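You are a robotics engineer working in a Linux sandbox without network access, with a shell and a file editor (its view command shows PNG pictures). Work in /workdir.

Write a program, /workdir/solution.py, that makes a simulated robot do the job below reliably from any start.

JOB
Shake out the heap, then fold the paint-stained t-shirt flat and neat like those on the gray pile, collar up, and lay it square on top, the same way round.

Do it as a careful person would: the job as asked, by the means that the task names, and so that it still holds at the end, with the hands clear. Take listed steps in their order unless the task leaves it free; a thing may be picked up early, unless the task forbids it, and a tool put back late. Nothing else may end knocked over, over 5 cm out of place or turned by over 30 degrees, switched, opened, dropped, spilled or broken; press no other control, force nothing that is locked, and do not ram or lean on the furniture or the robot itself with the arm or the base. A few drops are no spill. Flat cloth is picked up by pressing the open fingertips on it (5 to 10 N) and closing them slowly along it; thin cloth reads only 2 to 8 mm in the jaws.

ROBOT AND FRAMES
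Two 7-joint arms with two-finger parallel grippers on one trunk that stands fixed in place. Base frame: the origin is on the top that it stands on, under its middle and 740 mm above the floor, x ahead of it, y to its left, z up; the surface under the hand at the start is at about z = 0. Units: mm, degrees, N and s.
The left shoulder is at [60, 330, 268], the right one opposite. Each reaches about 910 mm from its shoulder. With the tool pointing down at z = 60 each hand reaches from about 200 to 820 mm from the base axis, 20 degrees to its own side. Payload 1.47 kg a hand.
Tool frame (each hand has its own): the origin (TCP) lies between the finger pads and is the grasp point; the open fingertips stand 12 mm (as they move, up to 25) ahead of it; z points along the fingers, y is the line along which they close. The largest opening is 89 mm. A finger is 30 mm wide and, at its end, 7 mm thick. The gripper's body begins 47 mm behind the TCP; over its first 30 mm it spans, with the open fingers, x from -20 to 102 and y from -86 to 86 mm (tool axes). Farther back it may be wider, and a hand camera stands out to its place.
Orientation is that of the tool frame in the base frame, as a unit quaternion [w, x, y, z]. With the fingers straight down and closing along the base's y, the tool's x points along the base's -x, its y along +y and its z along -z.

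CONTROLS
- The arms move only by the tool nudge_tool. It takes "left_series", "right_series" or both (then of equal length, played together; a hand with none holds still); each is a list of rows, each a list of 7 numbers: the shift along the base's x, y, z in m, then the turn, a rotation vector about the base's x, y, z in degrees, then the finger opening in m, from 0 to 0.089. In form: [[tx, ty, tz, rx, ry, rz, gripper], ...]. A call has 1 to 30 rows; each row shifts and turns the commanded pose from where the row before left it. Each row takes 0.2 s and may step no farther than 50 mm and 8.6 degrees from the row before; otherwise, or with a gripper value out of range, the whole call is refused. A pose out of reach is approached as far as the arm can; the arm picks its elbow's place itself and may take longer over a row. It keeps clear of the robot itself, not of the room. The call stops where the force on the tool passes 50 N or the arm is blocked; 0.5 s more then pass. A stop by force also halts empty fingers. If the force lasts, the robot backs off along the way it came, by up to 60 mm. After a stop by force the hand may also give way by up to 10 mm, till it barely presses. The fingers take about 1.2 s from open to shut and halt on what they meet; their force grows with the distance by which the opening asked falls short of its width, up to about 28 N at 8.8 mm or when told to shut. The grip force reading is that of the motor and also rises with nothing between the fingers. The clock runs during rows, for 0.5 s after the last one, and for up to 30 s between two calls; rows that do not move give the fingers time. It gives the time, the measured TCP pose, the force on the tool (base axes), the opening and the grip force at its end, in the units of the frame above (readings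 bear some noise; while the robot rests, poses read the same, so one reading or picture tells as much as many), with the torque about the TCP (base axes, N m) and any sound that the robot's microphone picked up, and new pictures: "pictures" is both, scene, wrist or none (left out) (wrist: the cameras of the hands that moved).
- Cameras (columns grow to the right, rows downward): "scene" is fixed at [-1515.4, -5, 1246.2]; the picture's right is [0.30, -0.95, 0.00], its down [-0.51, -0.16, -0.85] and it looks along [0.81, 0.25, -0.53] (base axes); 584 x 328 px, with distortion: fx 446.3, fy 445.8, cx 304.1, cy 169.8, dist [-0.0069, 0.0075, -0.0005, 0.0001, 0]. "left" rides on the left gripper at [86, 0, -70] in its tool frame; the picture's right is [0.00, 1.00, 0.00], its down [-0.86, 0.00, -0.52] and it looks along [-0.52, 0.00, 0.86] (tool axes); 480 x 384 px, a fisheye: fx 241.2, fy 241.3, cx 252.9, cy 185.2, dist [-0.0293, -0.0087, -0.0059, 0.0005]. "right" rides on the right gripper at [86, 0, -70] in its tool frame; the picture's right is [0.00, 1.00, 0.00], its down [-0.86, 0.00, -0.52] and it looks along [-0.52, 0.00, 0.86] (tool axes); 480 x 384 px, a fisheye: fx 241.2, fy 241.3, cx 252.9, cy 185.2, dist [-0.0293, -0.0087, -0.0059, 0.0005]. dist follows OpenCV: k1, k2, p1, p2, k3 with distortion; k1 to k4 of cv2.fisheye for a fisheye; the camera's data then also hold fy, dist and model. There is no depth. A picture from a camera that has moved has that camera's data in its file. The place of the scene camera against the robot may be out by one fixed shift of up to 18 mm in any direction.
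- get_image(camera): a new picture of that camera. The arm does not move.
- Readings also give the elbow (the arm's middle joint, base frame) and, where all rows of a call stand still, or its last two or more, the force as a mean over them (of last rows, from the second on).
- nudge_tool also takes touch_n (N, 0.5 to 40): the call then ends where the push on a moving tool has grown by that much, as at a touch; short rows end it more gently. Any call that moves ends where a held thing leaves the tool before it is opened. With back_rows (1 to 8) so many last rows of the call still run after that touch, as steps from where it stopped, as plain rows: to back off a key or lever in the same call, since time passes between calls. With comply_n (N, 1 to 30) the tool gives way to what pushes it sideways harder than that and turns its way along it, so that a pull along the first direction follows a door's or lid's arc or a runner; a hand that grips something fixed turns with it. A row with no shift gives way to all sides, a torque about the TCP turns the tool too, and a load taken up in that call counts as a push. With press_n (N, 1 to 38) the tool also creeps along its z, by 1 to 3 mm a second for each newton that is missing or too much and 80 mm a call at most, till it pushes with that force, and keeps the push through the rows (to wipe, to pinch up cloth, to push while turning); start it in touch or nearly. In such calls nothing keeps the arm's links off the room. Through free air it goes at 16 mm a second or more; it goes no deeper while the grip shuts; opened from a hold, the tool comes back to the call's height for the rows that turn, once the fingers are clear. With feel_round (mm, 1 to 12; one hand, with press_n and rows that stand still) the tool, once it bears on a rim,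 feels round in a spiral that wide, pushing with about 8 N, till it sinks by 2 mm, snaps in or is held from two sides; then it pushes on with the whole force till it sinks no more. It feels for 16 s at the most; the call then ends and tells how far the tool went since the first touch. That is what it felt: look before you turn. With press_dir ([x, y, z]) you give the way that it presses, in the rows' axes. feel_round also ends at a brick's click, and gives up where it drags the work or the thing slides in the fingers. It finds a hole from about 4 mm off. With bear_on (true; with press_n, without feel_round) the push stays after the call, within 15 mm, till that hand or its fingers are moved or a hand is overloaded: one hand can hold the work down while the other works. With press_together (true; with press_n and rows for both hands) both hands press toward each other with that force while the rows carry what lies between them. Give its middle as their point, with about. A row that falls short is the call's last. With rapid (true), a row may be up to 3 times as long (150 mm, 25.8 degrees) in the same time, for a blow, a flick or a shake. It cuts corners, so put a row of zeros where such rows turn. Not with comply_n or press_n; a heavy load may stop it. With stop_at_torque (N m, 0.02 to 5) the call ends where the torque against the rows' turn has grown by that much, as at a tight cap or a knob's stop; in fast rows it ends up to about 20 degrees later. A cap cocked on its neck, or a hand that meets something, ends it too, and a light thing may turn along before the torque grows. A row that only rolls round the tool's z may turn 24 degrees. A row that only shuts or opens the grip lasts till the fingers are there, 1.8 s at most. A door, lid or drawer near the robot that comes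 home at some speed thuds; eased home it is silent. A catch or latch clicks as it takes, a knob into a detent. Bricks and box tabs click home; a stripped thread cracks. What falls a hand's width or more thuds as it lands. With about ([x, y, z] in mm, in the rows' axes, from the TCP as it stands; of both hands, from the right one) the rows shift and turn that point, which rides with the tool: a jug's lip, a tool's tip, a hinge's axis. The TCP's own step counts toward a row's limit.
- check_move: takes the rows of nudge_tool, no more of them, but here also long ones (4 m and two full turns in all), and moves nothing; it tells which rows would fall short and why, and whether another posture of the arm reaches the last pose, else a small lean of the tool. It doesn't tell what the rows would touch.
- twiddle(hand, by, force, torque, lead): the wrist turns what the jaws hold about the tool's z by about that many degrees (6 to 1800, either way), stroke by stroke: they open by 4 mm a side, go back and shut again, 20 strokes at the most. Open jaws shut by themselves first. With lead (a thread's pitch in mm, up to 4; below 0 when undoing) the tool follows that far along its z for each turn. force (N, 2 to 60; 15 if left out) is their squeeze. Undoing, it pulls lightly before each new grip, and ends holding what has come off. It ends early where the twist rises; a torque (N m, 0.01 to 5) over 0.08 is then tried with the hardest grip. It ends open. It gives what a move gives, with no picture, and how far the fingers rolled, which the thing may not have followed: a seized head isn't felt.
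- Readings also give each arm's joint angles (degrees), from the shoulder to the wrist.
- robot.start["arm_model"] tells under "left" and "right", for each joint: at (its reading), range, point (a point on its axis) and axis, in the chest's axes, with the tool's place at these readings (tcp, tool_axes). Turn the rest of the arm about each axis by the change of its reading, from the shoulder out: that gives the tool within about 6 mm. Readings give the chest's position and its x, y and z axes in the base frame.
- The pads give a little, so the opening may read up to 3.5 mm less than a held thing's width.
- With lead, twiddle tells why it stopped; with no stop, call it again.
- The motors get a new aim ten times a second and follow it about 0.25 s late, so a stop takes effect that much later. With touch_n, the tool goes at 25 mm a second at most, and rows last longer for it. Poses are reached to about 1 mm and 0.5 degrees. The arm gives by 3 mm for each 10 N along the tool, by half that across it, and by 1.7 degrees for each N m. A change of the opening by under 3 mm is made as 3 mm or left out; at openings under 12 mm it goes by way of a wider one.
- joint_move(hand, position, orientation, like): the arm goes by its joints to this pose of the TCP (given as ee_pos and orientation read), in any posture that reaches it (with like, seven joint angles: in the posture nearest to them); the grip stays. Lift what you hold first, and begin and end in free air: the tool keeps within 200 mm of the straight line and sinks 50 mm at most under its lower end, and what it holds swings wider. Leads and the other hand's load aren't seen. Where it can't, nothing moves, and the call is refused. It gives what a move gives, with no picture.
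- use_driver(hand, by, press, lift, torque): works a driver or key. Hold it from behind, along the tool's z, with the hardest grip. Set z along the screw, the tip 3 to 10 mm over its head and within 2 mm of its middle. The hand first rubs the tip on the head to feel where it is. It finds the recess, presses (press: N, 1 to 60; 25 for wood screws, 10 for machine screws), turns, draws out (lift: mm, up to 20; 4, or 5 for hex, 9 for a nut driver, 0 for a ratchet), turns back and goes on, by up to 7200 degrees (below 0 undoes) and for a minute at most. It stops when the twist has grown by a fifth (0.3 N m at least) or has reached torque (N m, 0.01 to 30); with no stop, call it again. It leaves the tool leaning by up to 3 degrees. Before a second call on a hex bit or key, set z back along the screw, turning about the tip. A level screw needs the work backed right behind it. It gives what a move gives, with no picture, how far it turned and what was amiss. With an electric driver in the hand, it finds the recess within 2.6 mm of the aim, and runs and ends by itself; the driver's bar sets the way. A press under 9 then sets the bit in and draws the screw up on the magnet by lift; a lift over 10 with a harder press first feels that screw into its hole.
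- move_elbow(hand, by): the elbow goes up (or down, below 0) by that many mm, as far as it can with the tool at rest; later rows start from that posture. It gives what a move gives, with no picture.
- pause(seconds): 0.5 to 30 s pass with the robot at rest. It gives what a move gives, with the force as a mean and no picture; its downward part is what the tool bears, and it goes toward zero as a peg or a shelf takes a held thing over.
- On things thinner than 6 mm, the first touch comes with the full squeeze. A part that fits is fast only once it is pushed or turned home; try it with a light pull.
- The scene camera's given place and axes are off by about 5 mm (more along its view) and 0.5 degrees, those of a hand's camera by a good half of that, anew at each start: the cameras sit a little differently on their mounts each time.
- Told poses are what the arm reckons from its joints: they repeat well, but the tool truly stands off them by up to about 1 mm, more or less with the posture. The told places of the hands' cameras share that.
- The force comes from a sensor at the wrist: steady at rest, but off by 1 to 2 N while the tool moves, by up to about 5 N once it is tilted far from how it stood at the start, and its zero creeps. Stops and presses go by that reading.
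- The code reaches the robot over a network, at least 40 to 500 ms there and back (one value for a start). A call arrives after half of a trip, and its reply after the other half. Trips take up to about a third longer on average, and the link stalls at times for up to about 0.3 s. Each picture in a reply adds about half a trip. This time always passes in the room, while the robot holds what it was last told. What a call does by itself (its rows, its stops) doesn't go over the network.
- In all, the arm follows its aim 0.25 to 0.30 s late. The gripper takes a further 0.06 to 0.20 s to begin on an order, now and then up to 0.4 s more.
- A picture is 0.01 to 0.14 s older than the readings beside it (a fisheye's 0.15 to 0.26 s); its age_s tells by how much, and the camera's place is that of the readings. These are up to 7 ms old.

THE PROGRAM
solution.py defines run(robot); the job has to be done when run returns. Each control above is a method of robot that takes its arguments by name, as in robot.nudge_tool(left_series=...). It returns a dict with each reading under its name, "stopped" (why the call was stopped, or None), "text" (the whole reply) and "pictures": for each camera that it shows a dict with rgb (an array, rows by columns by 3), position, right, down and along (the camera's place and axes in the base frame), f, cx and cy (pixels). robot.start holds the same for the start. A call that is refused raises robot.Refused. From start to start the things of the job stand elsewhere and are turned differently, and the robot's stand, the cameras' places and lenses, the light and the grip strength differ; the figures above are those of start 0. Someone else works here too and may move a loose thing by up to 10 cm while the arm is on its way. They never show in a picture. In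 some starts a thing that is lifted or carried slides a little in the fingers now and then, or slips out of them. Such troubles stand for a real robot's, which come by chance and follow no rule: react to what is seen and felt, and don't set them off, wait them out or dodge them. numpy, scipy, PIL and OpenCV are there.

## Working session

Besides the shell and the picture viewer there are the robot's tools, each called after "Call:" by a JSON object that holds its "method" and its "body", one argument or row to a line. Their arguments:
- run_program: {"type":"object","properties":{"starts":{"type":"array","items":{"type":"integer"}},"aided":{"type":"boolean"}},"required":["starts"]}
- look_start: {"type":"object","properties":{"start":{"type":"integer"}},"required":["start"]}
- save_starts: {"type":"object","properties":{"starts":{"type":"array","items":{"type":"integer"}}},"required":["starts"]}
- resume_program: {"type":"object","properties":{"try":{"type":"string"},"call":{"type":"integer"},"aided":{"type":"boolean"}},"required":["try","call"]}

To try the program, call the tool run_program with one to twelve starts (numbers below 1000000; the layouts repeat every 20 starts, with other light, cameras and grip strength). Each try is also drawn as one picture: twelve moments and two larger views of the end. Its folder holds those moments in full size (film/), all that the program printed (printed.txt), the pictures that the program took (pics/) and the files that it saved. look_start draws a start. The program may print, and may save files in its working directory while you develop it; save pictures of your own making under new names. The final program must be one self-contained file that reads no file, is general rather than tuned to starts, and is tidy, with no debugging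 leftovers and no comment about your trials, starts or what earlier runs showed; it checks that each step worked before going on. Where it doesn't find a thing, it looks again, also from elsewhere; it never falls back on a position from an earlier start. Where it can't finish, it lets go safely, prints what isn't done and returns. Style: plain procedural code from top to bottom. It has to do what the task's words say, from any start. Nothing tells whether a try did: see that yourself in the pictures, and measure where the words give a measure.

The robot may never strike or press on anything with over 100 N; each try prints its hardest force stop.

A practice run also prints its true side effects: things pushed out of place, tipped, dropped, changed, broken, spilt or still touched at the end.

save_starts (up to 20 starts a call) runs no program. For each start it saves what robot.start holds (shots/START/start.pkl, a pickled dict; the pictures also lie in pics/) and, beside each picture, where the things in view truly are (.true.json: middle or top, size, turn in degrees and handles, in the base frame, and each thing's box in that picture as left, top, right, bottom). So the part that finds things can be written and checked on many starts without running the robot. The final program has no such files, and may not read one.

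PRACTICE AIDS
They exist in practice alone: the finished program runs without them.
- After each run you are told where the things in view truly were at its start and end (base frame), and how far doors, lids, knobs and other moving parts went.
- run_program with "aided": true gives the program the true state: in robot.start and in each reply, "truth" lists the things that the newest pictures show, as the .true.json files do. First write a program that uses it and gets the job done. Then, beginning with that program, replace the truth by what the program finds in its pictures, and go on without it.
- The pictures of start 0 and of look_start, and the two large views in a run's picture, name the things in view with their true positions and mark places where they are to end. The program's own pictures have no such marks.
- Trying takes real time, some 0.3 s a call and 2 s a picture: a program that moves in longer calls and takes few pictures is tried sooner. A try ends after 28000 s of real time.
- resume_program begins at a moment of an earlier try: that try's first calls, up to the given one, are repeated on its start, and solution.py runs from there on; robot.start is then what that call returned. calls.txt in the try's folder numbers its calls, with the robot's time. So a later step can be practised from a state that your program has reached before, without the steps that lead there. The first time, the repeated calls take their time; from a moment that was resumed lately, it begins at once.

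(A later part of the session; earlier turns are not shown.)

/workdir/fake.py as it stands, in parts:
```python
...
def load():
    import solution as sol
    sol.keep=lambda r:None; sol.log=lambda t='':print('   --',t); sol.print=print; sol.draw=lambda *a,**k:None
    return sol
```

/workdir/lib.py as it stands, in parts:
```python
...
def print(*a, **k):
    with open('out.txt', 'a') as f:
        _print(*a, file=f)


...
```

```bash
cd /workdir; cat see.py fit.py act.py state.py
```

```text
CELL = 2.0
FAR, NEAR, LEFT, RIGHT = 700.0, 60.0, 780.0, -520.0
GX, GY = np.meshgrid(np.arange(FAR, NEAR, -CELL), np.arange(LEFT, RIGHT, -CELL), indexing='ij')
TABLE = (GX < 664) & (GY > -478) & (GY < 738) & ~((GX < 250) & (GY > 605))


def cell_of(points):
    points = np.asarray(points, float)
    return np.stack([(LEFT - points[..., 1]) / CELL, (FAR - points[..., 0]) / CELL], -1)


def place_of(cells):
    cells = np.asarray(cells, float)
    return np.stack([FAR - cells[..., 1] * CELL, LEFT - cells[..., 0] * CELL], -1)


def disc(radius):
    size = 2 * int(round(radius / CELL)) + 1
    return cv2.getStructuringElement(cv2.MORPH_ELLIPSE, (size, size))


def morph(mask, how, radius):
    return cv2.morphologyEx(mask.astype(np.uint8), how, disc(radius)) > 0


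def polygon(points):
    mask = np.zeros(GX.shape, np.uint8)
    cv2.fillPoly(mask, [np.round(cell_of(points) * 8).astype(np.int32)], 1, shift=3)
    return mask > 0


def project(pic, points):
    """Pixels of points in a fisheye picture, and their angles from its axis."""
    d = (points - np.array(pic['position'])) @ np.array([pic['right'], pic['down'], pic['along']]).T
    across = np.hypot(d[..., 0], d[..., 1]) + 1e-9
    angle = np.arctan2(across, d[..., 2])
    scale = angle * np.polyval(list(pic['dist'])[::-1] + [1], np.minimum(angle, 1.3) ** 2) / across
    return pic['f'] * scale * d[..., 0] + pic['cx'], pic['fy'] * scale * d[..., 1] + pic['cy'], angle


def robot_pixels(pic, hand):
    """Where the robot itself may show in the picture of that hand's camera."""
    mask = np.zeros(pic['rgb'].shape[:2], np.uint8)
    mask[312:] = 1
    place, turned = measured(hand)
    half = width(hand) / 2
    for side in (-1, 1):
        corners = [(x, side * y, z) for x in (-17, 17) for y, z in ((half - 3, tip(2 * half) + 3), (half + 10, tip(2 * half) + 3), (half - 3, -45), (half + 22, -20), (half + 48, -45))]
        u, v, _ = project(pic, place + turned.apply(corners))
        cv2.fillConvexPoly(mask, cv2.convexHull(np.c_[u, v].astype(np.int32)), 1)
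    mask = cv2.dilate(mask, np.ones((7, 7), np.uint8))
    limbs = [((40, 0, 0), (30, 0, 100), 55), (*MAST, 30)]
    for h in HANDS:
        tcp, turn, points, axes = chain(h, joints(h))
        limbs += [(points[0] * [1, 1, 0], points[0], 72), (points[0], points[3], 95)]
        if h != hand:
            body = tcp - 85 * turn[:, 2] + 30 * turn[:, 0]
            limbs += [(points[3], points[4], 125), (points[4], body, 95), (body, tcp - 15 * turn[:, 2], 45 + width(h) / 2)]
    for a, b, radius in limbs:
        beads = np.linspace(a, b, 12)
        for u, v, angle, distance in zip(*project(pic, beads), np.linalg.norm(beads - pic['position'], axis=1)):
            if angle < 1.5 and distance > radius:
                cv2.circle(mask, (int(u), int(v)), int(pic['f'] * np.arcsin(radius / distance) * 1.1), 1, -1)
    return mask


def top_view(pic, z=0.0):
    """The picture as a map of the level z, and where that map is good."""
    u, v, angle = project(pic, np.dstack([GX, GY, np.full_like(GX, z)]))
    u, v = u.astype(np.float32), v.astype(np.float32)
    image = cv2.remap(pic['rgb'].astype(np.float32), u, v, cv2.INTER_LINEAR)
    hidden = cv2.remap(pic['robot'], u, v, cv2.INTER_NEAREST, borderValue=1) > 0
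    return image, ~hidden & (angle < 0.97) & (v > 2)


def not_wood(image, seen):
    """What lacks the table's brown."""
    tone = np.log(cv2.GaussianBlur(image, (0, 0), 1.0) + 4)
    brown = 0.5 * tone[..., 0] + tone[..., 1] - 1.5 * tone[..., 2]
    values = brown[seen & TABLE]
    wood = np.median(values[values > np.percentile(values, 92) - 0.15])
    return (brown < wood - 0.22) & seen & TABLE


def pieces(mask, least):
    """The connected parts of at least that area (mm2), holes filled, largest first."""
    contours = [c for c in cv2.findContours(mask.astype(np.uint8), cv2.RETR_EXTERNAL, cv2.CHAIN_APPROX_NONE)[0] if cv2.contourArea(c) * CELL ** 2 >= least]
    return [cv2.drawContours(np.zeros(GX.shape, np.uint8), [c], -1, 1, -1) > 0 for c in sorted(contours, key=cv2.contourArea, reverse=True)]


def shot(hand):
    pic = picture(hand)
    pic['robot'] = robot_pixels(pic, hand)
    return pic


def points_of(mask):
    return np.c_[GX[mask], GY[mask]]


def pile_shadow(pic, margin=12):
    """The part of the table's map that the pile covers or hides."""
    eye = np.array(pic['position'])
    corners = S['pile_corners']
    both = np.vstack([corners, eye[:2] + (corners - eye[:2]) * eye[2] / (eye[2] - 50)])
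    return morph(polygon(cv2.convexHull(both.astype(np.float32))[:, 0]), cv2.MORPH_DILATE, margin)


def see_shirt(pics, z=3.0):
    """Maps of the shirt on the table from these pictures: image, cloth, and where the answer is known."""
    image, gray, known = np.zeros(GX.shape + (3,), np.float32), np.zeros(GX.shape, bool), np.zeros(GX.shape, bool)
    slant = np.full(GX.shape, np.inf)
    for pic in pics:
        view, seen = top_view(pic, z)
        x, y, height = pic['position']
        mine, other = np.hypot(GX - x, GY - y) / height, not_wood(view, seen)
        free = seen & TABLE & ~pile_shadow(pic)
        if (other & free).sum() > 500:
            view *= 150 / np.median(view[other & free], 0)
        new = free & (mine < slant)
        image[new | (seen & ~known)], gray[new], slant[new] = view[new | (seen & ~known)], other[new], mine[new]
        known |= new
    spots = S['spots'] & known
    known &= ~spots
    share = cv2.GaussianBlur((gray & known).astype(np.float32), (0, 0), 6) / (cv2.GaussianBlur(known.astype(np.float32), (0, 0), 6) + 1e-6)
    found = pieces(morph(gray & (known | (spots & (share > 0.5))), cv2.MORPH_OPEN, 4), 2500)
    found = [f for f in found if morph(f, cv2.MORPH_ERODE, 14).any()]
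    cloth = np.any(found, 0) if found else np.zeros(GX.shape, bool)
    return dict(image=image, cloth=cloth, known=known)


def draw(view, name, marks=(), lines=()):
    im = np.clip(view['image'] * 1.25, 0, 255).astype(np.uint8)
    im[~view['known']] = im[~view['known']] * 0.9
    cv2.drawContours(im, cv2.findContours(view['cloth'].astype(np.uint8), cv2.RETR_EXTERNAL, cv2.CHAIN_APPROX_NONE)[0], -1, (0, 255, 0), 1)
    for p in marks:
        cv2.circle(im, tuple(int(v) for v in cell_of(p[:2])), 4, (255, 0, 0), -1)
    for l in lines:
        cv2.polylines(im, [np.round(cell_of(l)).astype(np.int32)], True, (255, 255, 0), 1)
    if 'truth' in S:
        for p, t in zip(S['truth']['own_corners'] + [S['truth']['neck']], 'HHSSN'):
            cv2.putText(im, t, tuple(int(v) for v in cell_of(p[:2]) + [-4, 4]), 0, 0.4, (0, 0, 255) if p[2] < 60 else (0, 255, 255), 1)
    cv2.imwrite('d%03d_%s.png' % (S['calls'], name), im[:, :, ::-1])


HALF = [(0, 0), (232, 0), (232, 405), (277, 381), (360, 492), (215, 565), (90, 600), (50, 585), (0, 580)]
OUTLINE = np.array(HALF + [(-u, v) for u, v in HALF[-2:0:-1]], float)


def on_shirt(fit, points):
    """Table places of points (across, from the hem up) of the shirt's pattern; across grows to the right of its axis."""
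    points = np.asarray(points, float)
    return fit[:2] + points[..., :1] * unit(fit[2] - 90) + points[..., 1:] * unit(fit[2])


def in_pattern(fit, points):
    return (np.asarray(points, float) - fit[:2]) @ np.array([unit(fit[2] - 90), unit(fit[2])]).T


def gaps_to(outline, points):
    """Distances of points from a closed outline."""
    edges = np.roll(outline, -1, 0) - outline
    offsets = points[:, None] - outline
    share = np.clip((offsets * edges).sum(2) / (edges ** 2).sum(1), 0, 1)
    return np.linalg.norm(offsets - share[..., None] * edges, axis=2).min(1)


def rim_of(view, zone):
    """Points of the cloth's rim that are well inside the zone."""
    cells = np.vstack([c[:, 0] for c in cv2.findContours(view['cloth'].astype(np.uint8), cv2.RETR_EXTERNAL, cv2.CHAIN_APPROX_NONE)[0]])
    return place_of(cells[morph(zone, cv2.MORPH_ERODE, 4)[cells[:, 1], cells[:, 0]]])


def fit_shirt(view, zone, angles=range(0, 360, 4)):
    """Where the flat pattern matches the cloth in the zone: [x, y of the hem's middle, axis], and the area amiss."""
    zone = zone & view['known']
    votes = cv2.resize(((2.0 * view['cloth'] - 1) * zone).astype(np.float32), None, fx=0.25, fy=0.25, interpolation=cv2.INTER_AREA)
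    votes, best = np.pad(votes, 80), (-np.inf,)
    for angle in angles:
        shape = on_shirt(np.array([0, 0, angle]), OUTLINE - [0, 330])
        stamp = cv2.fillPoly(np.zeros((105, 105), np.uint8), [np.round((52 - shape[:, ::-1] / (4 * CELL)) * 8).astype(np.int32)], 1, shift=3)
        _, score, _, corner = cv2.minMaxLoc(cv2.matchTemplate(votes, stamp.astype(np.float32), cv2.TM_CCORR))
        best = max(best, (score, angle, corner))
    fit = np.r_[place_of((np.array(best[2]) - 28) * 4 + 1.5) - 330 * unit(best[1]), best[1]]
    rim = rim_of(view, zone)[::3]
    if len(rim) > 10:
        fit = least_squares(lambda f: gaps_to(OUTLINE, in_pattern(f, rim)), fit, loss='cauchy', f_scale=5, x_scale=[1, 1, 0.2], max_nfev=25).x
    pattern = polygon(on_shirt(fit, OUTLINE))
    amiss = zone & ((view['cloth'] & ~morph(pattern, cv2.MORPH_DILATE, 14)) | (~view['cloth'] & morph(pattern, cv2.MORPH_ERODE, 14)))
    return fit, amiss.sum() * CELL ** 2


def stains(view):
    """The area of paint on the cloth's upper side."""
    inside = morph(view['cloth'], cv2.MORPH_ERODE, 16)
    tone = np.log(cv2.GaussianBlur(view['image'], (0, 0), 1.0) + 4)
    hue = tone - tone.mean(2, keepdims=True)
    return (morph(inside & (np.linalg.norm(hue - np.median(hue[inside], 0), axis=2) > 0.13), cv2.MORPH_OPEN, 2)).sum() * CELL ** 2


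def pinch_path(hand, point, heading=0.0, opening=60.0, level=0.0, above=120.0):
    """Waypoints that come down on a point, press the fingertips on it and close them along it."""
    lean = lean_for(hand, (*point[:2], level + 30))
    axes = turn_of([0, 0, 0, heading, *lean]).as_matrix()

    def tcp(gap):
        return np.r_[point[:2], level + 13 * abs(axes[2, 0]) + (gap / 2 + 3) * abs(axes[2, 1])] - tip(gap) * axes[:, 2]
    x, y, z = tcp(opening)
    path = [at((x, y, z + above), heading, lean, opening), at(z=z + 30), at(z=z + 8), at(z=z), at()]
    return path + [at(tcp(gap), lean=lean, grip=gap) for gap in np.linspace(opening, 0, 6)[1:]] + [at()]


def release_path(level=2.0, opening=44.0):
    """Waypoints that set the pinched cloth down, stroke its crease open and leave upward."""
    return [at(z=level + tip(0), rows=2)] + [at(z=level + tip(gap), grip=gap) for gap in np.linspace(0, opening, 4)[1:]] + [at(), at(z=level + 110)]


def holds(hand):
    return width(hand) > 0.8


def shake(hands, stroke=(0, 0, -110), times=2):
    paths = {h: [at(S['pose'][h][:3] + stroke, lean=S['pose'][h][4:6]), at(), at(S['pose'][h][:3], lean=S['pose'][h][4:6]), at()] * times + [at()] for h in hands}
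    move(**paths, step=149)


def tip_of(view, direction, inset=22.0):
    """The cloth's farthest tip in that direction: a point just inside it, and the way it points."""
    points = points_of(morph(view['cloth'], cv2.MORPH_OPEN, 6))
    end = points[np.argmax(points @ direction)]
    inward = points[np.linalg.norm(points - end, axis=1) < 60].mean(0) - end
    inward /= np.linalg.norm(inward)
    return end + inset * inward, bearing(-inward)


def heading_for(hand, point, along, slack=35.0):
    """The handiest heading within slack of a line."""
    handy = bearing(from_shoulder(hand, point))
    off = wrap(along - handy, 180)
    return handy + np.sign(off) * max(0, abs(off) - slack)


def first_look():
    move(left=[at((400, 330, 500), 0, (12, 0)), at()], right=[at((400, -100, 500), 0, (12, 0)), at()])
    pics = [shot('left'), shot('right')]
    view, seen = top_view(pics[0], 48)
    found = pieces(morph(not_wood(view, seen), cv2.MORPH_OPEN, 36), 20000)
    box = cv2.minAreaRect(points_of(morph(found[0], cv2.MORPH_DILATE, 4)).astype(np.float32))
    print('pile', np.round(np.r_[box[0], box[1], box[2]]))
    S['pile_corners'] = cv2.boxPoints(box).astype(float)
    S['spots'] = np.zeros(GX.shape, bool)
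    spots, large = np.zeros(GX.shape, bool), np.zeros(GX.shape, bool)
    for pic in pics:
        view, seen = top_view(pic)
        gray = not_wood(view, seen) & ~pile_shadow(pic, 4)
        spots |= gray
        for piece in pieces(gray, 4000):
            large |= piece
    S['spots'] = morph(spots & ~morph(large, cv2.MORPH_DILATE, 10), cv2.MORPH_DILATE, 6)
    return pics


def restore():
    import base64, zlib
    S['pile_corners'] = np.array([[219.9, 599.2], [307.1, 321.4], [648.6, 428.6], [561.4, 706.5]])
    S['spots'] = np.unpackbits(np.frombuffer(zlib.decompress(base64.b64decode('eJztXE2uHCcQboQUNpbIMquQI2TphRWu4twgyyyiMMvcIlcZn8BHyNzAb/mkjEygG/q3GqqgFFtJf4unmddMNVUURf0Aw3DhwoULFy5cuPCV4kdugpad4IOZoHkyE1T+xktQ+Jf06Vsmiu5z+mCYCJrMs37wEFQ+EVKvPASFT4TE53JDNGwm5O6FVqVnO8yKo09UUkZiFHWdevYSmL/BBCMxBz8778HgA/Mv4PPxRSfPCnCPwZwMS9T9M3mcwz6DNO/wo/Ai6akEtb/NGnR4dKcJcYQMjLktz+q2PBr0nUhw8M/QlY3o57njowDJBK0P47mRlMx6ZMgCHPsTJGU2XZxN25mGVhB+Lv1GivO3oFMN0K+R5/VPXdYjTVbrEUH03q8VeJFAG8E3sU9rcSnfbdKMXyu38OBoSEJ/td9ojtuINEMRtEgGgvflqwEno/KELvoNz7AQlSd0MYzKmgYoROlBScAIo7KmYaCfyq1ylaG2PEtIiMLDow/D78YZ6ktogh8W6zcSUtCoOArPURPXrX8/eekNSzAKqNbaeMo4u3rr3chVoOut5W7k6q0rRmYUyx1LECNER1IcxOutpyiOrY+KJglR1wlKnBCTpyARWobQrWHxFBASNyhNzB6WqRNUuFFJXIg/qwIXuFGxiQtEhIGzDzrNEESEoT5hhnl2txBR9M8og5NfKutNd57aWSPESzPA5ebQiOIUgcvNHpSchuJOBgy/cRNkw3tugtDK2oU2F74A2zO8x1yJfNEduZ6nmVX9bSboJcWD3cF/nA2PTd0S/kFY8fZwi5GaY3r/tE2x34hVmDHH+86fReoI6MUw60wluMntQpTLCqhyX1XguTkLJZbVTeZVKfyvw9C4hed5fEKQ2j77zMKzyx+C8f+mmaBceDYL8z1zb1nRl4jMNeuhuI083zPteyZ9a6MnP7yuFccuSY17I8GnX0c5apZda/Z7DDtXMfn8QTYSFONMXoRoupPeY4Ch5xi3wygkTEkSuQxGu2WdYCcXy2U6rjc1rSeVUY/8vTePI9fe9puVA9mMOMzv0ueYkuxekm0Y5qzF0fM2vaMSDMIfORUf+ZW9oxJU+9NfWQ2jPN8WmyMQw4c8hS1H+SGGTHkR6HFBZowhU9IdsQok2mU58px4Xa2e7Z0dQ+NkFFYTpWNW248rnuf/uvYBkh9WC98t/9f0WDI322wxE9SETNABGkgwSEqWc4/VwjdDEDJBR0DpPddjvQ2QDzA9/ogE8gGkVPEBUNqnS4gGyAfYHiFKIO2jupw6B/y6S4gayFF2zT6oO5KQ2D0C8pNczxIoAf5U15pqjwSHX3oISoDghf8auDNnzcHTOUHuLlYNNCmZOcAWcUuQaB7ted56qiEIojUr5PNTHp0oZXWeq0/MEuN8cV7wSMyCddQCCuXGKQGtiA6ZPed5Wh8EcRksVJbSRipHm02FcmPaBoOqDiwoFRCnkIiaICoUEFMih+jJF+p9SXGIoVapCjvlU4k2ThSEmGYfMUFU0MTh1/EvMUGkKEVgFEiVdAwQJUkaFKWqjEK12E6FoezpwEByD3NfhAehK0wGwU6wP7V04cKFiO+4CS4ZPC6CzAauv16wYOoalExoRHIr+Exmqjx0VJ93SAc/NBvPye3sLzRl5OAMtc0FhZSJ12xCTPsz+wtNGXkjePFQBQkpn6XYCF75rAsXLvxf8AM3QfaNgtyxaM8uPBB9hTKQIHOGoKsGDIKecqhEw5ZMMG+DPAF9w1fNhScfA2R04SfweWIZzOm3zXYQHoCHhLrAPRcGzU3wwlcDca83o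RGsLxbEymLdKBDnUH3vI7FYUj9RrGmGqL6BlHRadEBsNaNG/vWrJ4hbQ+oHaomHmBEFqgeJIP/9HdQaex3sl6BcuPBv4XtugpQTfiiwu7z9RwV2OLvpox3c0drguN18y+3ms5df2UPek2suOkDcZVOH5k5EoM7g5raodxOKE7jdawT7gHO4BCGaw+kY4dos+4VU4ic0QYnjmWAfcPOKMJ1xxomwJQVnnBx+suA2l1oKz5imhsAz6rYdRdkc5RBtBPteJsdttjXlahUUSFfoYMC+Z410bRAKha3GbdDcG/8E+zhb/rT+l8/Cb3Bc6TpP+h4z6PL5vocg4C686yowQVUB6EwMGtAe+8bL5BLc3wdzILs0EToh1yVE6FRg+4UCEY57IVGOew+r5TYw0LB0QXHvphake8kwcGiekRoPnXg9Iu52R6oDpNtHRGLY5QF1A1Zsgg0wS/v6Z0Ri2BUMJUQbVAG70xwlxPDWqLIPDEGUEOM9GGjXpyjEfCVXjBGwGqtKfmG+YcfECxKQlqlw1mkJIAK/N431H22h4XyU1hGEWHKu5wKMJgix9OY5CpNlIf4DkHFkuA==')), np.uint8))[:GX.size].reshape(GX.shape) > 0
```

```bash
cd /workdir; cat e.py; echo -------; cat fake.py; echo ------; cat f2.py; echo -----; cat e010.py
```

```text
def truth():
    t = S['truth']
    return np.array(t['own_corners'] + [t['neck']], float)


def true_pile():
    t = max((t for t in S['robot'].start['truth'] if 'folded' in t['name']), key=lambda t: t['centre'][2])
    return np.array([*t['centre'][:2], t['yaw'] - 90])


def look(name, z=3, zone=TABLE, angles=range(0, 360, 4), hands=HANDS):
    view = see_shirt([shot(h) for h in hands], z)
    fit, amiss = fit_shirt(view, zone, angles)
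    print(name, 'fit', np.round(fit, 1), 'amiss', amiss, 'stains', stains(view))
    draw(view, name, lines=[on_shirt(fit, OUTLINE)])
    return view, fit


def stand_back():
    return dict(left=[at((430, 130, 500), 0, 12, 0, 60), at()], right=[at((430, -270, 500), 0, 12, 0, 60), at()])


def let_go(level=2.0):
    back = stand_back()
    move(**{h: release_path(level) + back[h] for h in HANDS})


def run(robot):
    begin(robot)
    restore()
    sleeve, hem, way = 'right', 'left', -1
    angles = range(90 * way - 32, 90 * way + 33, 4)
    far = way
    ys = {hem: 150, sleeve: -310}
    # lay long
    move(**{sleeve: [at((730, ys[sleeve], 470), 0, 50), at((400, ys[sleeve], 170), 0, 25), at((235, ys[sleeve], 60), 0, 0)],
            hem: [at((740, ys[hem], 350), 0, 45), at((490, ys[hem], 110), 0, 25), at((360, ys[hem], 50), 0, 0)]}, step=60); log('long')
    let_go(); log('free')
    picture('scene')
    view, fit = look('long', angles=angles)
    near = {hem: on_shirt(fit, (-far * 210, 24)), sleeve: on_shirt(fit, (-far * 325, 488))}
    print(near)
    move(**{h: pinch_at(h, near[h]) + [at(z=120)] for h in HANDS}); log('near')
    ys = {hem: 155, sleeve: -310}
    move(**{sleeve: [at((480, ys[sleeve], 480), 0, 35, 0), at((640, ys[sleeve], 730), 0, 65)], hem: [at((500, ys[hem], 365), 0, 30, 0), at((640, ys[hem], 615), 0, 55)]}); log('up')
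    shake(HANDS, (-50, 0, -50), 1); picture('scene')
    move(**{sleeve: [at((730, ys[sleeve], 580), 0, 55), at((450, ys[sleeve], 460), 0, 30), at((260, ys[sleeve], 340), 0, 5), at()],
            hem: [at((730, ys[hem], 465), 0, 50), at((470, ys[hem], 345), 0, 35), at((300, ys[hem], 230), -40, 35, 40), at()]}, step=55); log('dragged')
    picture('scene')
    view, fit = look('held', zone=GX > 400, angles=angles)
    over = {hem: [on_shirt(fit, (-far * 135, 24)), on_shirt(fit, (-far * 62, 24))], sleeve: [on_shirt(fit, (-far * 135, 488)), on_shirt(fit, (far * 53, 488))]}
    print(over)
    move(**{hem: [at((*over[hem][0], 80), 0, 0, 0), at((*over[hem][1], 45))], sleeve: [at((*over[sleeve][0] + [15, 0], 185), 0, 0, 0), at((*over[sleeve][1], 50))]}, step=35); log('over')
    let_go(5); log('free')
    picture('scene')
    view, fit = look('fold1', zone=GX > on_shirt(fit, (-far * 100, 300))[0], angles=angles)
    u = min(325, (645 - on_shirt(fit, (0, 500))[0]))
    v = np.interp(u, [215, 325], [540, 488])
    print('far sleeve', u, v)
    spots = {hem: (210, 24), sleeve: (u, v)}
    paths = {}
    for h, (u, v) in spots.items():
        a = u - 136
        paths[h] = pinch_at(h, on_shirt(fit, (far * u, v)))
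    move(**paths); log('far')
    for h, (u, v) in spots.items():
        a = u - 136
        paths[h] = [at((*on_shirt(fit, (far * (136 + a * np.cos(t)), v)), 35 + 0.75 * a * np.sin(t) + 6 * t), 0, 0, 0) for t in np.linspace(0, np.pi, 8)[1:]]
    move(**paths, step=60); log('over')
    let_go(8); log('free')
    picture('scene')
    view, _ = look('fold2', z=12, angles=angles)
    # shoulders
    along = in_pattern(fit, points_of(view['cloth']))
    top = along[along[:, 1] > 480]
    low, high = np.percentile(top[:, 0], [0.5, 99.5])
    print('strip', low, high, along[:, 1].min(), along[:, 1].max())
    grips = []
    for u in (low + 28, high - 28):
        grips.append(on_shirt(fit, (u, top[np.abs(top[:, 0] - u) < 12, 1].max() - 8)))
    grips.sort(key=lambda p: p[0])
    grips = dict(zip(HANDS if way > 0 else HANDS[::-1], grips))
    gap = np.linalg.norm(grips['left'] - grips['right'])
    print(grips, gap)
    move(**{h: pinch_at(h, grips[h], 0) for h in HANDS}); log('shoulders')
    pile = true_pile()
    middle, axis = (grips['left'] + grips['right']) / 2, bearing(grips['left'] - grips['right']) - 90

    def pair(middle, axis, z, pitch, camera):
        out = {}
        for h in HANDS:
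            place = np.asarray(middle) + SIDE[h] * gap / 2 * unit(axis + 90)
            lean = bearing(from_shoulder(h, place))
            far = np.hypot(np.linalg.norm(from_shoulder(h, place)), 1.15 * max(0, z - 200))
            out[h] = at((*place, z), lean, pitch if pitch is not None else np.interp(far, [480, 680, 860], [0, 25, 80]), camera - lean)
        return out
    axis = wrap(axis)
    turn = -axis
    print('axis', axis)
    centre = on_shirt(fit, (0, 0))
    stops = [pair(middle + (centre - middle) * 0.25, axis, 330, 15, 0), pair(middle + (centre - middle) * 0.6, axis, 640, 45, 0), pair((430, 60), axis / 2, 700, 55, turn / 2),
             pair(pile[:2] - 70 * unit(pile[2]), pile[2], 700, None, turn + pile[2])]
    move(**{h: [s[h] for s in stops] + [at(rows=4)] for h in HANDS}, step=55); log('hang')
    picture('scene')
    reach = 170
    while np.linalg.norm(from_shoulder('right', pile[:2] + reach * unit(pile[2]) - gap / 2 * unit(pile[2] + 90))) > 875:
        reach -= 5
    print('reach', reach)
    at_s = lambda s, z, pitch=None: pair(pile[:2] + (s + reach - 170) * unit(pile[2]), pile[2], z, pitch, turn + pile[2])
    stops = [at_s(-50, 650), at_s(60, 540), at_s(170, 430)]
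    move(**{h: [s[h] for s in stops] for h in HANDS}, step=40); log('hem down')
    picture('scene')
    stops = [at_s(150, 385), at_s(0, 240), at_s(-150, 100)]
    move(**{h: [s[h] for s in stops] for h in HANDS}, step=40); log('top down')
    picture('scene')
    move(**{h: [at(z=85), at(grip=40, rows=2), at(z=180)] for h in HANDS})
    move(left=[at((*pile[:2], 480), 0, 12, 0), at()], right=[at((400, -100, 400), 0, 12, 0), at()]); log('done')
    picture('scene'); picture('left')
-------
"""Kinematic stand-in: runs rows through my IK model and reports misses and clearances."""
import pickle, numpy as np, importlib, sys
from scipy.spatial.transform import Rotation as Rot
def seg(a,b,c,d):
    t=np.linspace(0,1,12)[:,None]
    return np.linalg.norm((a+(b-a)*t)[:,None]-(c+(d-c)*t)[None],axis=2).min()
class Fake:
    class Refused(Exception): pass
    def __init__(s,sol,start=0):
        s.sol=sol; s.start=pickle.load(open('/workdir/shots/%d/start.pkl'%start,'rb')); s.t=0
        s.q={h:np.array(s.start[h+'_joint angles'],float) for h in sol.HANDS}
        s.p={h:np.array(s.start[h+'_ee_pos'],float) for h in sol.HANDS}
        s.R={h:Rot.from_quat(np.roll(s.start[h+'_orientation'],-1)) for h in sol.HANDS}
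        s.w={h:89. for h in sol.HANDS}; s.say=True
    def ik(s,h,n=8):
        sol=s.sol; q=s.q[h]; lo,hi=sol.S['arms'][h]['range'].T; Rm=s.R[h].as_matrix()
        for _ in range(n):
            c,T,P,A=sol.chain(h,q)
            e=np.r_[s.p[h]-c,300*Rot.from_matrix(Rm@T.T).as_rotvec()]
            if np.linalg.norm(e)<0.3: break
            J=np.vstack([np.cross(A,c-P).T,300*A.T]); en=e*min(1,50/np.linalg.norm(e))
            for k in range(2):
                dq=np.degrees(J.T@np.linalg.solve(J@J.T+400*np.eye(6),en))
                bad=(q+dq<lo)|(q+dq>hi)
                if not bad.any(): break
                J[:,bad]=0
            q=np.clip(q+dq,lo,hi)
        v=np.abs(q-s.q[h]).max(); s.q[h]=q
        return np.linalg.norm(e),v
    def limbs(s,h):
        c,T,P,A=s.sol.chain(h,s.q[h]); z=T[:,2]; x=T[:,0]; y=T[:,1]; o=35+s.w[h]*.4
        return [(P[0],P[3],60),(P[3],P[4],60),(P[3]+115*A[3]*s.sol.SIDE[h],P[4],38),(P[4],P[6],50),(P[6],c-90*z,45),(c-70*z-o*y,c-70*z+o*y,22),(c-70*z,c-70*z+80*x,28),(c-50*z,c+10*z,15+s.w[h]/2)]
    def reply(s):
        r=dict(t=s.t,stopped=None,text='',pictures={})
        for h in s.q:
            c,T,P,A=s.sol.chain(h,s.q[h]); ok=np.linalg.norm(c-s.p[h])<3
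            r.update({h+'_ee_pos':(s.p[h] if ok else c).tolist(),h+'_orientation':np.roll(s.R[h].as_quat(),1).tolist(),h+'_joint angles':s.q[h].tolist(),h+'_gripper_width':max(s.w[h],4.3),h+'_finger_force':0,h+'_wrist_force':[0,0,0],h+'_elbow':P[3].tolist()})
        return r
    def nudge_tool(s,left_series=None,right_series=None,**k):
        ser={h:v for h,v in (('left',left_series),('right',right_series)) if v}
        n=len(list(ser.values())[0]); miss={h:0 for h in ser}; sp={h:0 for h in ser}; arms=wall=mast=base=1e9
        for i in range(n):
            for h,v in ser.items():
                s.p[h]=s.p[h]+np.array(v[i][:3])*1000; s.R[h]=Rot.from_rotvec(v[i][3:6],degrees=True)*s.R[h]; s.w[h]=v[i][6]*1000
                e,dv=s.ik(h); miss[h]=max(miss[h],e); sp[h]=max(sp[h],dv)
            L,R=s.limbs('left'),s.limbs('right')
            arms=min(arms,min(seg(a,b,c,d)-r1-r2 for a,b,r1 in L for c,d,r2 in R))
            wall=min(wall,s.sol.clearance('right',s.q['right']),min(min(a[1],b[1])-r+500 for a,b,r in R[3:]+L[3:]))
            mast=min(mast,min(seg(a,b,*s.sol.MAST)-r-22 for a,b,r in L+R))
            base=min(base,min(seg(a,b,np.array([60,y,0]),np.array([60,y,290]))-r-65 for a,b,r in L[3:]+R[3:] for y in (330,-330)))
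        s.t+=n*.2+.7
        if s.say: print('t=%.1f rows=%d'%(s.t,n),*['%s %s miss=%.0f v=%.0f'%(h[0],np.round(s.p[h]).astype(int).tolist(),miss[h],sp[h]) for h in ser],'arms=%.0f wall=%.0f mast=%.0f base=%.0f'%(arms,wall,mast,base), '  <<<<' if max(miss.values())>3 or min(arms,wall,mast,base)<10 else '')
        return s.reply()
    def joint_move(s,hand,like,**k):
        s.q[hand]=np.array(like); s.ik(hand); s.t+=1.5; return s.reply()
    def move_elbow(s,hand,by):
        sol=s.sol; Z=lambda q:sol.chain(hand,q)[2][3][2]; z=Z(s.q[hand])+by; P=sol.S['pose'][hand]
        way=max((1,-1),key=lambda w:Z(sol.solve(hand,s.q[hand],P,w))*np.sign(by))
        for _ in range(200):
            if (Z(s.q[hand])-z)*np.sign(by)>=0: break
            s.q[hand]=sol.solve(hand,s.q[hand],P,way)
        s.t+=1.5; return s.reply()
def load():
    import solution as sol
    sol.keep=lambda r:None; sol.log=lambda t='':print('   --',t); sol.print=print; sol.draw=lambda *a,**k:None
    return sol
------
import fake, numpy as np, sys
sol=fake.load(); S=sol.S
F=fake.Fake(sol,int(sys.argv[1])); import json
F.start['truth']=json.load(open('shots/%s/pics/000_scene.true.json'%sys.argv[1]))['things']
b=sol.begin
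def begin(r):
    b(r); sol.move(left=sol.at((400, 330, 500), 0, 12), right=sol.at((400, -100, 500), 0, 12)); sol.move(left=sol.at((660,110,620),0,60,0,0),right=sol.at((660,-320,730),0,70,0,0))
sol.begin=begin; sol.picture=lambda c:None
fits=iter([(560,180,-90),(370,180,-90),(370,180,-90),(370,180,-90)])
def look(name,**k):
    f=np.array(next(fits),float); return dict(cloth=sol.polygon(sol.on_shirt(f,[(-140,0),(140,0),(140,585),(-140,585)]))),f
sol.look=look
sol.run(F)
-----


def truth():
    t = S['truth']
    return np.array(t['own_corners'] + [t['neck']], float)


def look(hands, name, z=8):
    view = see_shirt([shot(h) for h in hands], z)
    draw(view, name)
    return view


def lay_side():
    """Sleeve in the right hand, hem in the left."""
    move(left=[at((560, 60, 450), 0, 35), at((660, 110, 620), 0, 60)], right=[at((560, -250, 520), 0, 40), at((660, -320, 730), 0, 70)]); log('side')
    shake(HANDS, (-60, 0, -60)); log('shaken'); picture('scene')
    move(left=[at((730, 110, 360), 0, 45), at((480, 110, 160), 0, 30), at((330, 110, 130), 0, 15)], right=[at((730, -320, 470), 0, 50), at((440, -320, 260), 0, 30), at((270, -320, 210), 0, 10)], step=55); log('dragged')
    look(HANDS, 'dragged', 3)
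    move(left=[at((260, 110, 80), 0, 0), at((290, 110, 45), 0, -15)], right=[at((250, -320, 170), 0, 0), at((390, -320, 50), 0, -15)], step=40); log('over')
    move(left=[at(grip=40, rows=2), at(z=120), at((430, 150, 520), 0, 12, grip=60)], right=[at(grip=40, rows=2), at(z=120), at((430, -300, 520), 0, 12, grip=60)]); log('free')
    picture('scene')
    return look(HANDS, 'flat', 3)


def run(robot):
    begin(robot)
    pics = first_look()
    view = see_shirt(pics[::-1], 20)
    point, along = tip_of(view, unit(0), 25)
    draw(view, 'heap', [point])
    move(left=pinch_path(point, heading_for('left', point, along), above=170) + [at(z=150)], right=at((500, -350, 620), 0, 40)); log('rim')
    move(left=[at((400, 50, 560), -38, 35), at((440, 60, 840), -35, 70)]); log('up')
    shake(['left'], (0, -60, -80)); log('shaken')
    move(left=[at((450, -270, 250), -55, 25), at((440, -300, 110)), at(grip=50, rows=2), at(z=220), at((420, -50, 450), -35, 12, grip=60)]); log('laid')
    view = look(['left'], 'tip1')
    point, along = tip_of(view, unit(90))
    move(left=at((400, 350, 480), 0, 12), right=[at((500, -330, 500), 10, 25)] + pinch_path(point, heading_for('right', point, along)) + [at(z=150)]); log('E1')
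    move(right=[at((460, -60, 560), 35, 40), at((450, -60, 840), 35, 70)]); log('up')
    shake(['right'], (0, -60, -80)); log('shaken')
    move(right=[at((470, -340, 450), 0, 30), at(z=370)], left=[at(), at((400, 150, 500), -20, 12)]); log('laid')
    view = look(['left'], 'tip2')
    point, along = tip_of(view, unit(90))
    move(left=pinch_path(point, heading_for('left', point, along)) + [at(z=150)]); log('E2')
    move(left=[at((520, 150, 480), 0, 40), at((620, 285, 620), 0, 60)], right=[at((540, -360, 540), 0, 45), at((620, -370, 620), 0, 60)]); log('both')
    shake(HANDS, (0, 0, -100)); log('shaken')
    move(left=[at((640, 285, 440), 0, 45), at((300, 285, 220), 0, 10), at()], right=[at((640, -370, 440), 0, 45), at((300, -370, 220), 0, 10), at((290, -340, 70), 0, 0)], step=65); log('laid')
    move(right=[at(grip=50, rows=2), at(z=200), at((440, -120, 480), 10, 12, grip=60)])
    view = look(['right'], 'tip3')
    point, along = tip_of(view, unit(0))
    move(right=pinch_path(point, heading_for('right', point, along)) + [at(z=150)]); log('C')
    if point[1] < -40:
        move(left=[at((520, 200, 480), 0, 40), at((620, 220, 660), 0, 60)], right=[at((540, -250, 480), 0, 45), at((620, -370, 660), 0, 60)]); log('sleeves')
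        shake(HANDS, (0, 0, -100)); log('shaken'); picture('scene')
        move(left=[at((640, 220, 480), 0, 45), at((280, 220, 220), 0, 10), at((270, 190, 110), 0, 0)], right=[at((640, -370, 480), 0, 45), at((280, -370, 220), 0, 10), at()], step=65); log('laid')
        move(left=[at(grip=50, rows=2), at(z=200), at((440, 0, 500), -10, 12, grip=60)])
        view = look(['left'], 'tip4')
        point, along = tip_of(view, unit(-40))
        move(left=pinch_path(point, bearing(from_shoulder('left', point)), pitch=35) + [at(z=150)]); log('hem')
    lay_side()
```

View /workdir/start0/pics/000_scene.png

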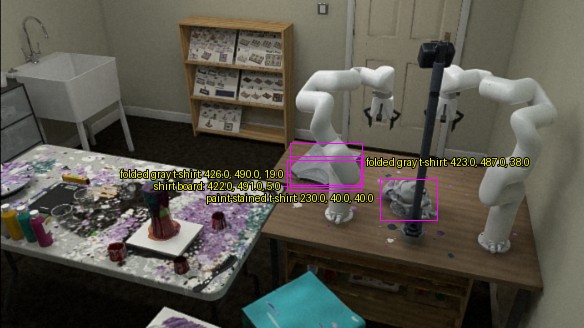

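```bash
cd /workdir; ls runs; ls runs/010_start10; cat runs/010_start10/calls.txt | head -70; cat off.py mont.py; python - <<'E'
import json
t=json.load(open('shots/10/pics/000_scene.true.json'))
for x in t['things']: print(json.dumps(x))
print({k:v for k,v in t.items() if k!='things'})
E
```

```text
002_start1
003_start0
004_start0
004_start1
004_start2
004_start3
005_start0
005_start1
005_start2
005_start3
005_start4
005_start5
006_start0
006_start1
007_start0
007_start1
007_start10
007_start11
007_start13
007_start16
007_start19
007_start2
007_start3
007_start5
007_start6
007_start9
008_start0
009_start2
010_start0
010_start10
010_start11
010_start2
010_start5
calls.txt
d003_heap.png
d009_tip1.png
d014_tip2.png
d020_tip3.png
d027_tip4.png
d035_dragged.png
d041_flat.png
film
film.png
log.jsonl
out.txt
pics
printed.txt
solution.py
1 3.2 s nudge_tool
2 3.3 s get_image
3 3.4 s get_image
4 5.3 s joint_move
5 11.7 s nudge_tool
6 14.4 s nudge_tool
7 17.2 s nudge_tool
8 22.8 s nudge_tool
9 22.8 s get_image
10 35.3 s nudge_tool
11 38.0 s nudge_tool
12 41.2 s nudge_tool
13 44.7 s nudge_tool
14 44.8 s get_image
15 50.8 s nudge_tool
16 53.8 s nudge_tool
17 56.6 s nudge_tool
18 60.6 s nudge_tool
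19 64.0 s nudge_tool
20 64.1 s get_image
21 70.9 s nudge_tool
22 73.3 s nudge_tool
23 75.9 s nudge_tool
24 76.0 s get_image
25 79.1 s nudge_tool
26 82.3 s nudge_tool
27 82.4 s get_image
28 93.4 s nudge_tool
29 96.2 s nudge_tool
30 99.0 s nudge_tool
31 99.1 s get_image
32 101.0 s joint_move
33 104.9 s nudge_tool
34 105.0 s get_image
35 105.1 s get_image
36 106.3 s move_elbow
37 108.6 s nudge_tool
38 112.0 s nudge_tool
39 112.0 s get_image
40 112.2 s get_image
41 112.3 s get_image
"""Offline replay of a try's pictures through the program's perception."""
import json, glob, pickle, numpy as np, cv2, vis, os
import solution as sol
from solution import S
class R: pass
def open_run(d):
    log=[json.loads(l) for l in open(d+'/log.jsonl')]
    st=int(d.split('start')[-1]); r=R(); r.start=dict(log[0])
    if 'arm_model' not in r.start: r.start['arm_model']=pickle.load(open('/workdir/shots/%d/start.pkl'%(st%20),'rb'))['arm_model']
    keep=sol.keep; sol.keep=lambda r:None; sol.print=print; sol.begin(r)
    pics=[]; files=sorted(f for f in glob.glob(d+'/pics/*.png') if not os.path.basename(f).startswith('000_') and 'scene' not in f)
    for f in files:
        p=vis.load(f); hand='left' if 'left' in f else 'right'
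        c=[e for e in log if hand+'_ee_pos' in e]
        def cam(e):
            w,x,y,z=e[hand+'_orientation']; return np.array(e[hand+'_ee_pos'])+sol.Rot.from_quat([x,y,z,w]).apply([86,0,-70])
        dist=np.array([np.linalg.norm(cam(e)-p['position']) for e in c])
        last=pics[-1]['call'] if pics else 0
        k=next(i for i,e in enumerate(c) if dist[i]<dist[[j for j,e2 in enumerate(c) if e2['call']>=last]].min()+0.3 and e['call']>=last)
        S['reply']=c[k]; p['robot']=sol.robot_pixels(p,hand); p.update(hand=hand,call=c[k]['call'],reply=c[k],file=f)
        nxt=[e for e in log if e['call']>c[k]['call'] and any('paint' in t['name'] for t in e.get('truth',[]))]
        p['truth']=next(t for t in nxt[0]['truth'] if 'paint' in t['name']) if nxt else None
        pics.append(p)
    return pics
def first(pics):
    it=iter(pics[:2]); mv,sh=sol.move,sol.shot; sol.move=lambda *a,**k:None; sol.shot=lambda h:next(it); sol.first_look(); sol.move,sol.shot=mv,sh
def groups(pics):
    g={}
    for p in pics: g.setdefault(p['call'],[]).append(p)
    return list(g.values())
def image(view,lines=(),marks=(),text='',truth=None):
    im=np.clip(view['image']*1.2,0,255).astype(np.uint8)
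    cv2.drawContours(im,cv2.findContours(view['cloth'].astype(np.uint8),cv2.RETR_EXTERNAL,cv2.CHAIN_APPROX_NONE)[0],-1,(0,255,0),1)
    for l in lines: cv2.polylines(im,[np.round(sol.cell_of(l)).astype(np.int32)],True,(255,255,0),1)
    for p in marks: cv2.circle(im,tuple(int(v) for v in sol.cell_of(np.array(p)[:2])),4,(255,0,0),-1)
    if truth:
        for p,t in zip(truth['own_corners']+[truth['neck']],'HHSSN'): cv2.putText(im,t,tuple(int(v) for v in sol.cell_of(p[:2])+[-4,4]),0,0.4,(0,0,255) if p[2]<60 else (0,255,255),1)
    cv2.putText(im,text,(2,314),0,0.45,(255,255,0),1)
    return im
def sheet(ims,cols=2,out='/workdir/v/m.png'):
    ims=list(ims)
    while len(ims)%cols: ims.append(np.zeros_like(ims[0]))
    vis.save(out,np.vstack([np.hstack(ims[i:i+cols]) for i in range(0,len(ims),cols)]))
import sys, cv2, numpy as np, glob, os
def mont(files, out, cols=4, w=480, h=384):
    ims=[]
    for f in files:
        im=cv2.imread(f); s=min(w/im.shape[1],h/im.shape[0]); im=cv2.resize(im,None,fx=s,fy=s,interpolation=cv2.INTER_AREA if s<1 else cv2.INTER_CUBIC)
        c=np.zeros((h,w,3),np.uint8); c[:im.shape[0],:im.shape[1]]=im[:h,:w]
        cv2.putText(c,os.path.basename(f)[:-4],(2,h-6),0,0.5,(0,255,255),1); ims.append(c)
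    while len(ims)%cols: ims.append(np.zeros((h,w,3),np.uint8))
    cv2.imwrite(out,np.vstack([np.hstack(ims[i:i+cols]) for i in range(0,len(ims),cols)]))
if __name__=='__main__':
    fs=[f for f in sorted(glob.glob(sys.argv[1])) if not os.path.basename(f).startswith('000_')]
    a=[int(v) for v in sys.argv[2:]]
    mont(fs,'v/m.png',*a)
{"name": "paint-stained t-shirt", "centre": [230.0, 40.0, 40.0], "corners": [[94.0, -9.0, 9.0], [281.0, -64.0, 16.0], [356.0, 105.0, 2.0], [203.0, 148.0, 5.0]], "top_z": 131.0, "own_corners": [[94.0, 0.0, 2.0], [226.0, 46.0, 1.0], [198.0, -72.0, 2.0], [131.0, 64.0, 1.0]], "lies_open": 0.13, "neck": [356.0, 105.0, 2.0], "box": [410, 138, 470, 193]}
{"name": "folded gray t-shirt", "centre": [429.0, 507.0, 38.0], "size": [286.0, 372.0, 20.0], "yaw": 106.0, "tilt": 0, "foot_top_z": [29.0, 48.0], "box": [271, 114, 358, 165]}
{"name": "folded gray t-shirt", "centre": [431.0, 511.0, 19.0], "size": [286.0, 372.0, 20.0], "yaw": 105.0, "tilt": 0, "foot_top_z": [9.0, 29.0], "box": [271, 125, 356, 169]}
{"name": "shirt board", "centre": [426.0, 510.0, 5.0], "size": [270.0, 330.0, 9.0], "yaw": 105.0, "tilt": 0, "foot_top_z": [0.0, 9.0], "box": [272, 129, 358, 171]}
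{'time_s': 0.0}
```

```bash
cd /workdir; python mont.py 'runs/010_start10/d0*.png' 2 650 320; cat runs/010_start10/out.txt | tail -40
```

```text
   truth [[94, 0, 2], [226, 46, 1], [198, -72, 2], [131, 64, 1]] neck [356, 105, 2] open 0.13 top 131.0
   truth [[94, 0, 2], [226, 46, 1], [198, -72, 2], [131, 64, 1]] neck [356, 105, 2] open 0.13 top 131.0
   truth [[94, 0, 2], [226, 46, 1], [198, -72, 2], [131, 64, 1]] neck [356, 105, 2] open 0.13 top 131.0
pile [434. 514. 358. 291.  17.]
   swivel 3 [-6. 11. 27. 43.] [565. 563. 561. 556.] err 0.0
rim #5 t=11.7 wall=146 | l [340, 66, 149] w=10.1 ff=17 F=[-0.3, 0.2, -0.8] elb=[63, 331, 566] | r [500, -350, 620] w=88.9 ff=0 F=[-0.2, 0.6, 0.4] elb=[0, -295, 557]
up #6 t=14.4 wall=232 | l [440, 60, 839] w=10.1 ff=16 F=[0.0, -0.4, -1.3] elb=[69, 331, 566] | r [500, -350, 620] w=88.9 ff=0 F=[-0.4, 0.3, 0.4] elb=[0, -295, 557]
shaken #7 t=17.2 wall=306 | l [440, 60, 840] w=10.1 ff=16 F=[0.0, 0.0, -1.4] elb=[69, 331, 566] | r [500, -350, 620] w=88.9 ff=0 F=[-0.2, 0.6, 0.5] elb=[0, -295, 557]
laid #8 t=22.8 wall=440 | l [419, -50, 450] w=59.8 ff=0 F=[0.0, -0.3, 0.3] elb=[103, 282, 559] | r [500, -350, 620] w=88.9 ff=0 F=[-0.4, 0.5, 0.3] elb=[0, -295, 557]
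   truth [[437, -70, 2], [404, -144, 1], [448, -287, 1], [445, -170, 32]] neck [515, -290, 1] open 0.15 top 108.0
E1 #10 t=35.3 wall=563 | l [400, 350, 478] w=59.8 ff=0 F=[-0.2, 0.1, 0.0] elb=[-29, 421, 537] | r [416, -79, 150] w=5.2 ff=24 F=[0.1, -0.1, -0.4] elb=[99, -299, 562]
up #11 t=38.0 wall=597 | l [400, 350, 478] w=59.8 ff=0 F=[0.0, 0.2, 0.0] elb=[-29, 421, 537] | r [450, -61, 841] w=5.2 ff=24 F=[0.0, 0.9, -1.5] elb=[63, -303, 564]
shaken #12 t=41.2 wall=622 | l [400, 350, 478] w=59.8 ff=0 F=[-0.1, -0.2, 0.1] elb=[-29, 421, 537] | r [450, -60, 840] w=5.2 ff=24 F=[0.0, 1.1, -1.7] elb=[61, -300, 564]
laid #13 t=44.7 wall=654 | l [399, 150, 500] w=59.8 ff=0 F=[-0.1, -0.1, 0.2] elb=[30, 378, 560] | r [470, -340, 370] w=4.9 ff=24 F=[-0.4, 0.0, 0.0] elb=[-63, -266, 532]
   truth [[502, -340, 364], [485, -288, 50], [384, -136, 1], [484, -202, 33]] neck [525, -162, 2] open 0.2 top 375.0
E2 #15 t=50.8 wall=725 | l [451, -111, 150] w=4.9 ff=14 F=[-0.2, 0.0, -0.1] elb=[171, 188, 505] | r [470, -340, 370] w=4.9 ff=24 F=[-0.6, 0.3, -0.3] elb=[-63, -266, 531]
both #16 t=53.8 wall=847 | l [620, 286, 620] w=4.9 ff=15 F=[-0.2, -1.2, -0.5] elb=[43, 366, 563] | r [620, -370, 620] w=5.2 ff=24 F=[-0.4, 1.9, -0.1] elb=[41, -307, 564]
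shaken #17 t=56.6 wall=897 | l [620, 286, 620] w=4.9 ff=14 F=[0.0, -1.0, -0.5] elb=[44, 365, 563] | r [620, -370, 620] w=4.9 ff=24 F=[-0.4, 1.7, -0.3] elb=[41, -305, 564]
laid #18 t=60.6 wall=958 | l [300, 285, 220] w=4.9 ff=15 F=[-0.5, -0.7, -0.5] elb=[-133, 459, 455] | r [290, -341, 70] w=4.9 ff=24 F=[-0.1, 0.5, -0.1] elb=[-54, -275, 537]
   truth [[286, -356, 24], [414, -139, 3], [297, 311, 129], [576, -102, 3]] neck [441, 251, 22] open 0.41 top 229.0
C #21 t=70.9 wall=1053 | l [300, 285, 220] w=4.5 ff=15 F=[-0.1, -0.2, -0.4] elb=[-133, 459, 455] | r [557, -90, 150] w=3.5 ff=24 F=[-0.1, 0.4, -0.1] elb=[228, -328, 514]
sleeves #22 t=73.3 wall=1080 | l [620, 214, 660] w=5.6 ff=16 F=[0.0, -5.2, -1.0] elb=[71, 337, 565] | r [621, -369, 662] w=3.5 ff=24 F=[-0.5, 5.5, 0.2] elb=[58, -308, 565]
shaken #23 t=75.9 wall=1102 | l [620, 215, 660] w=5.6 ff=17 F=[-0.2, -5.1, -1.0] elb=[71, 338, 565] | r [621, -368, 662] w=3.5 ff=24 F=[-0.1, 5.8, 0.1] elb=[58, -306, 565]
   truth [[619, -274, 122], [648, 178, 129], [680, 225, 590], [641, -369, 659]] neck [700, -10, 618] open 0.14 top 682.0
laid #25 t=79.1 wall=1142 | l [272, 188, 112] w=4.9 ff=15 F=[-0.2, -1.5, 0.7] elb=[-32, 415, 538] | r [282, -370, 221] w=3.5 ff=24 F=[0.1, 2.6, -0.9] elb=[-157, -212, 434]
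   truth [[625, -288, 2], [616, 169, 7], [253, 189, 1], [292, -371, 203]] neck [302, -101, 6] open 0.59 top 217.0
hem #28 t=93.4 wall=1263 | l [629, -250, 149] w=6.3 ff=10 F=[0.0, -0.1, -0.3] elb=[259, 148, 395] | r [281, -370, 220] w=3.5 ff=24 F=[-0.2, 0.4, -0.4] elb=[-157, -212, 433]
side #29 t=96.2 wall=1291 | l [660, 110, 619] w=6.3 ff=11 F=[0.0, -0.7, -0.4] elb=[123, 295, 557] | r [662, -321, 731] w=3.5 ff=24 F=[0.0, 1.5, -0.3] elb=[104, -323, 562]
shaken #30 t=99.0 wall=1312 | l [660, 110, 620] w=6.3 ff=10 F=[-0.1, -0.6, -0.3] elb=[122, 296, 557] | r [661, -320, 731] w=3.5 ff=24 F=[-0.4, 1.3, -0.3] elb=[102, -322, 563]
   truth [[698, 108, 605], [647, 182, 202], [720, -314, 57], [682, -321, 731]] neck [638, -278, 393] open 0.11 top 741.0
   swivel 4 [   0.  -10.  -25. -131.   66.] [562. 562. 562. 560. 555.] err 3.0
dragged #33 t=104.9 wall=1357 | l [330, 110, 130] w=6.3 ff=10 F=[-0.4, -0.5, -0.2] elb=[36, 390, 559] | r [270, -320, 210] w=3.5 ff=24 F=[-0.4, 0.6, -0.2] elb=[-160, -158, 373]
   truth [[346, 107, 92], [597, 209, 8], [703, -261, -134], [281, -321, 191]] neck [482, -298, 2] open 0.63 top 206.0
   truth [[346, 107, 92], [597, 209, 8], [696, -262, -134], [281, -321, 191]] neck [482, -298, 2] open 0.62 top 206.0
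   swivel 1 [ 16. 134.] [373. 344.] err 2.0
over #37 t=108.6 wall=1386 | l [291, 110, 45] w=6.3 ff=10 F=[-0.2, -0.2, 0.2] elb=[103, 291, 560] | r [390, -320, 50] w=3.5 ff=24 F=[0.0, 0.4, 0.0] elb=[126, -159, 502]
free #38 t=112.0 wall=1403 | l [430, 150, 520] w=60.5 ff=0 F=[-0.4, 0.1, 0.0] elb=[72, 364, 564] | r [430, -301, 521] w=59.1 ff=0 F=[-0.6, 0.3, 0.7] elb=[47, -189, 530]
   truth [[286, 102, 9], [544, 220, 8], [698, -241, -114], [394, -315, 26]] neck [474, -295, 2] open 0.66 top 59.0
   truth [[286, 102, 9], [544, 220, 8], [698, -241, -114], [394, -315, 26]] neck [474, -295, 2] open 0.66 top 59.0
   truth [[286, 102, 9], [544, 220, 8], [698, -241, -114], [394, -315, 26]] neck [474, -295, 2] open 0.66 top 59.0
```

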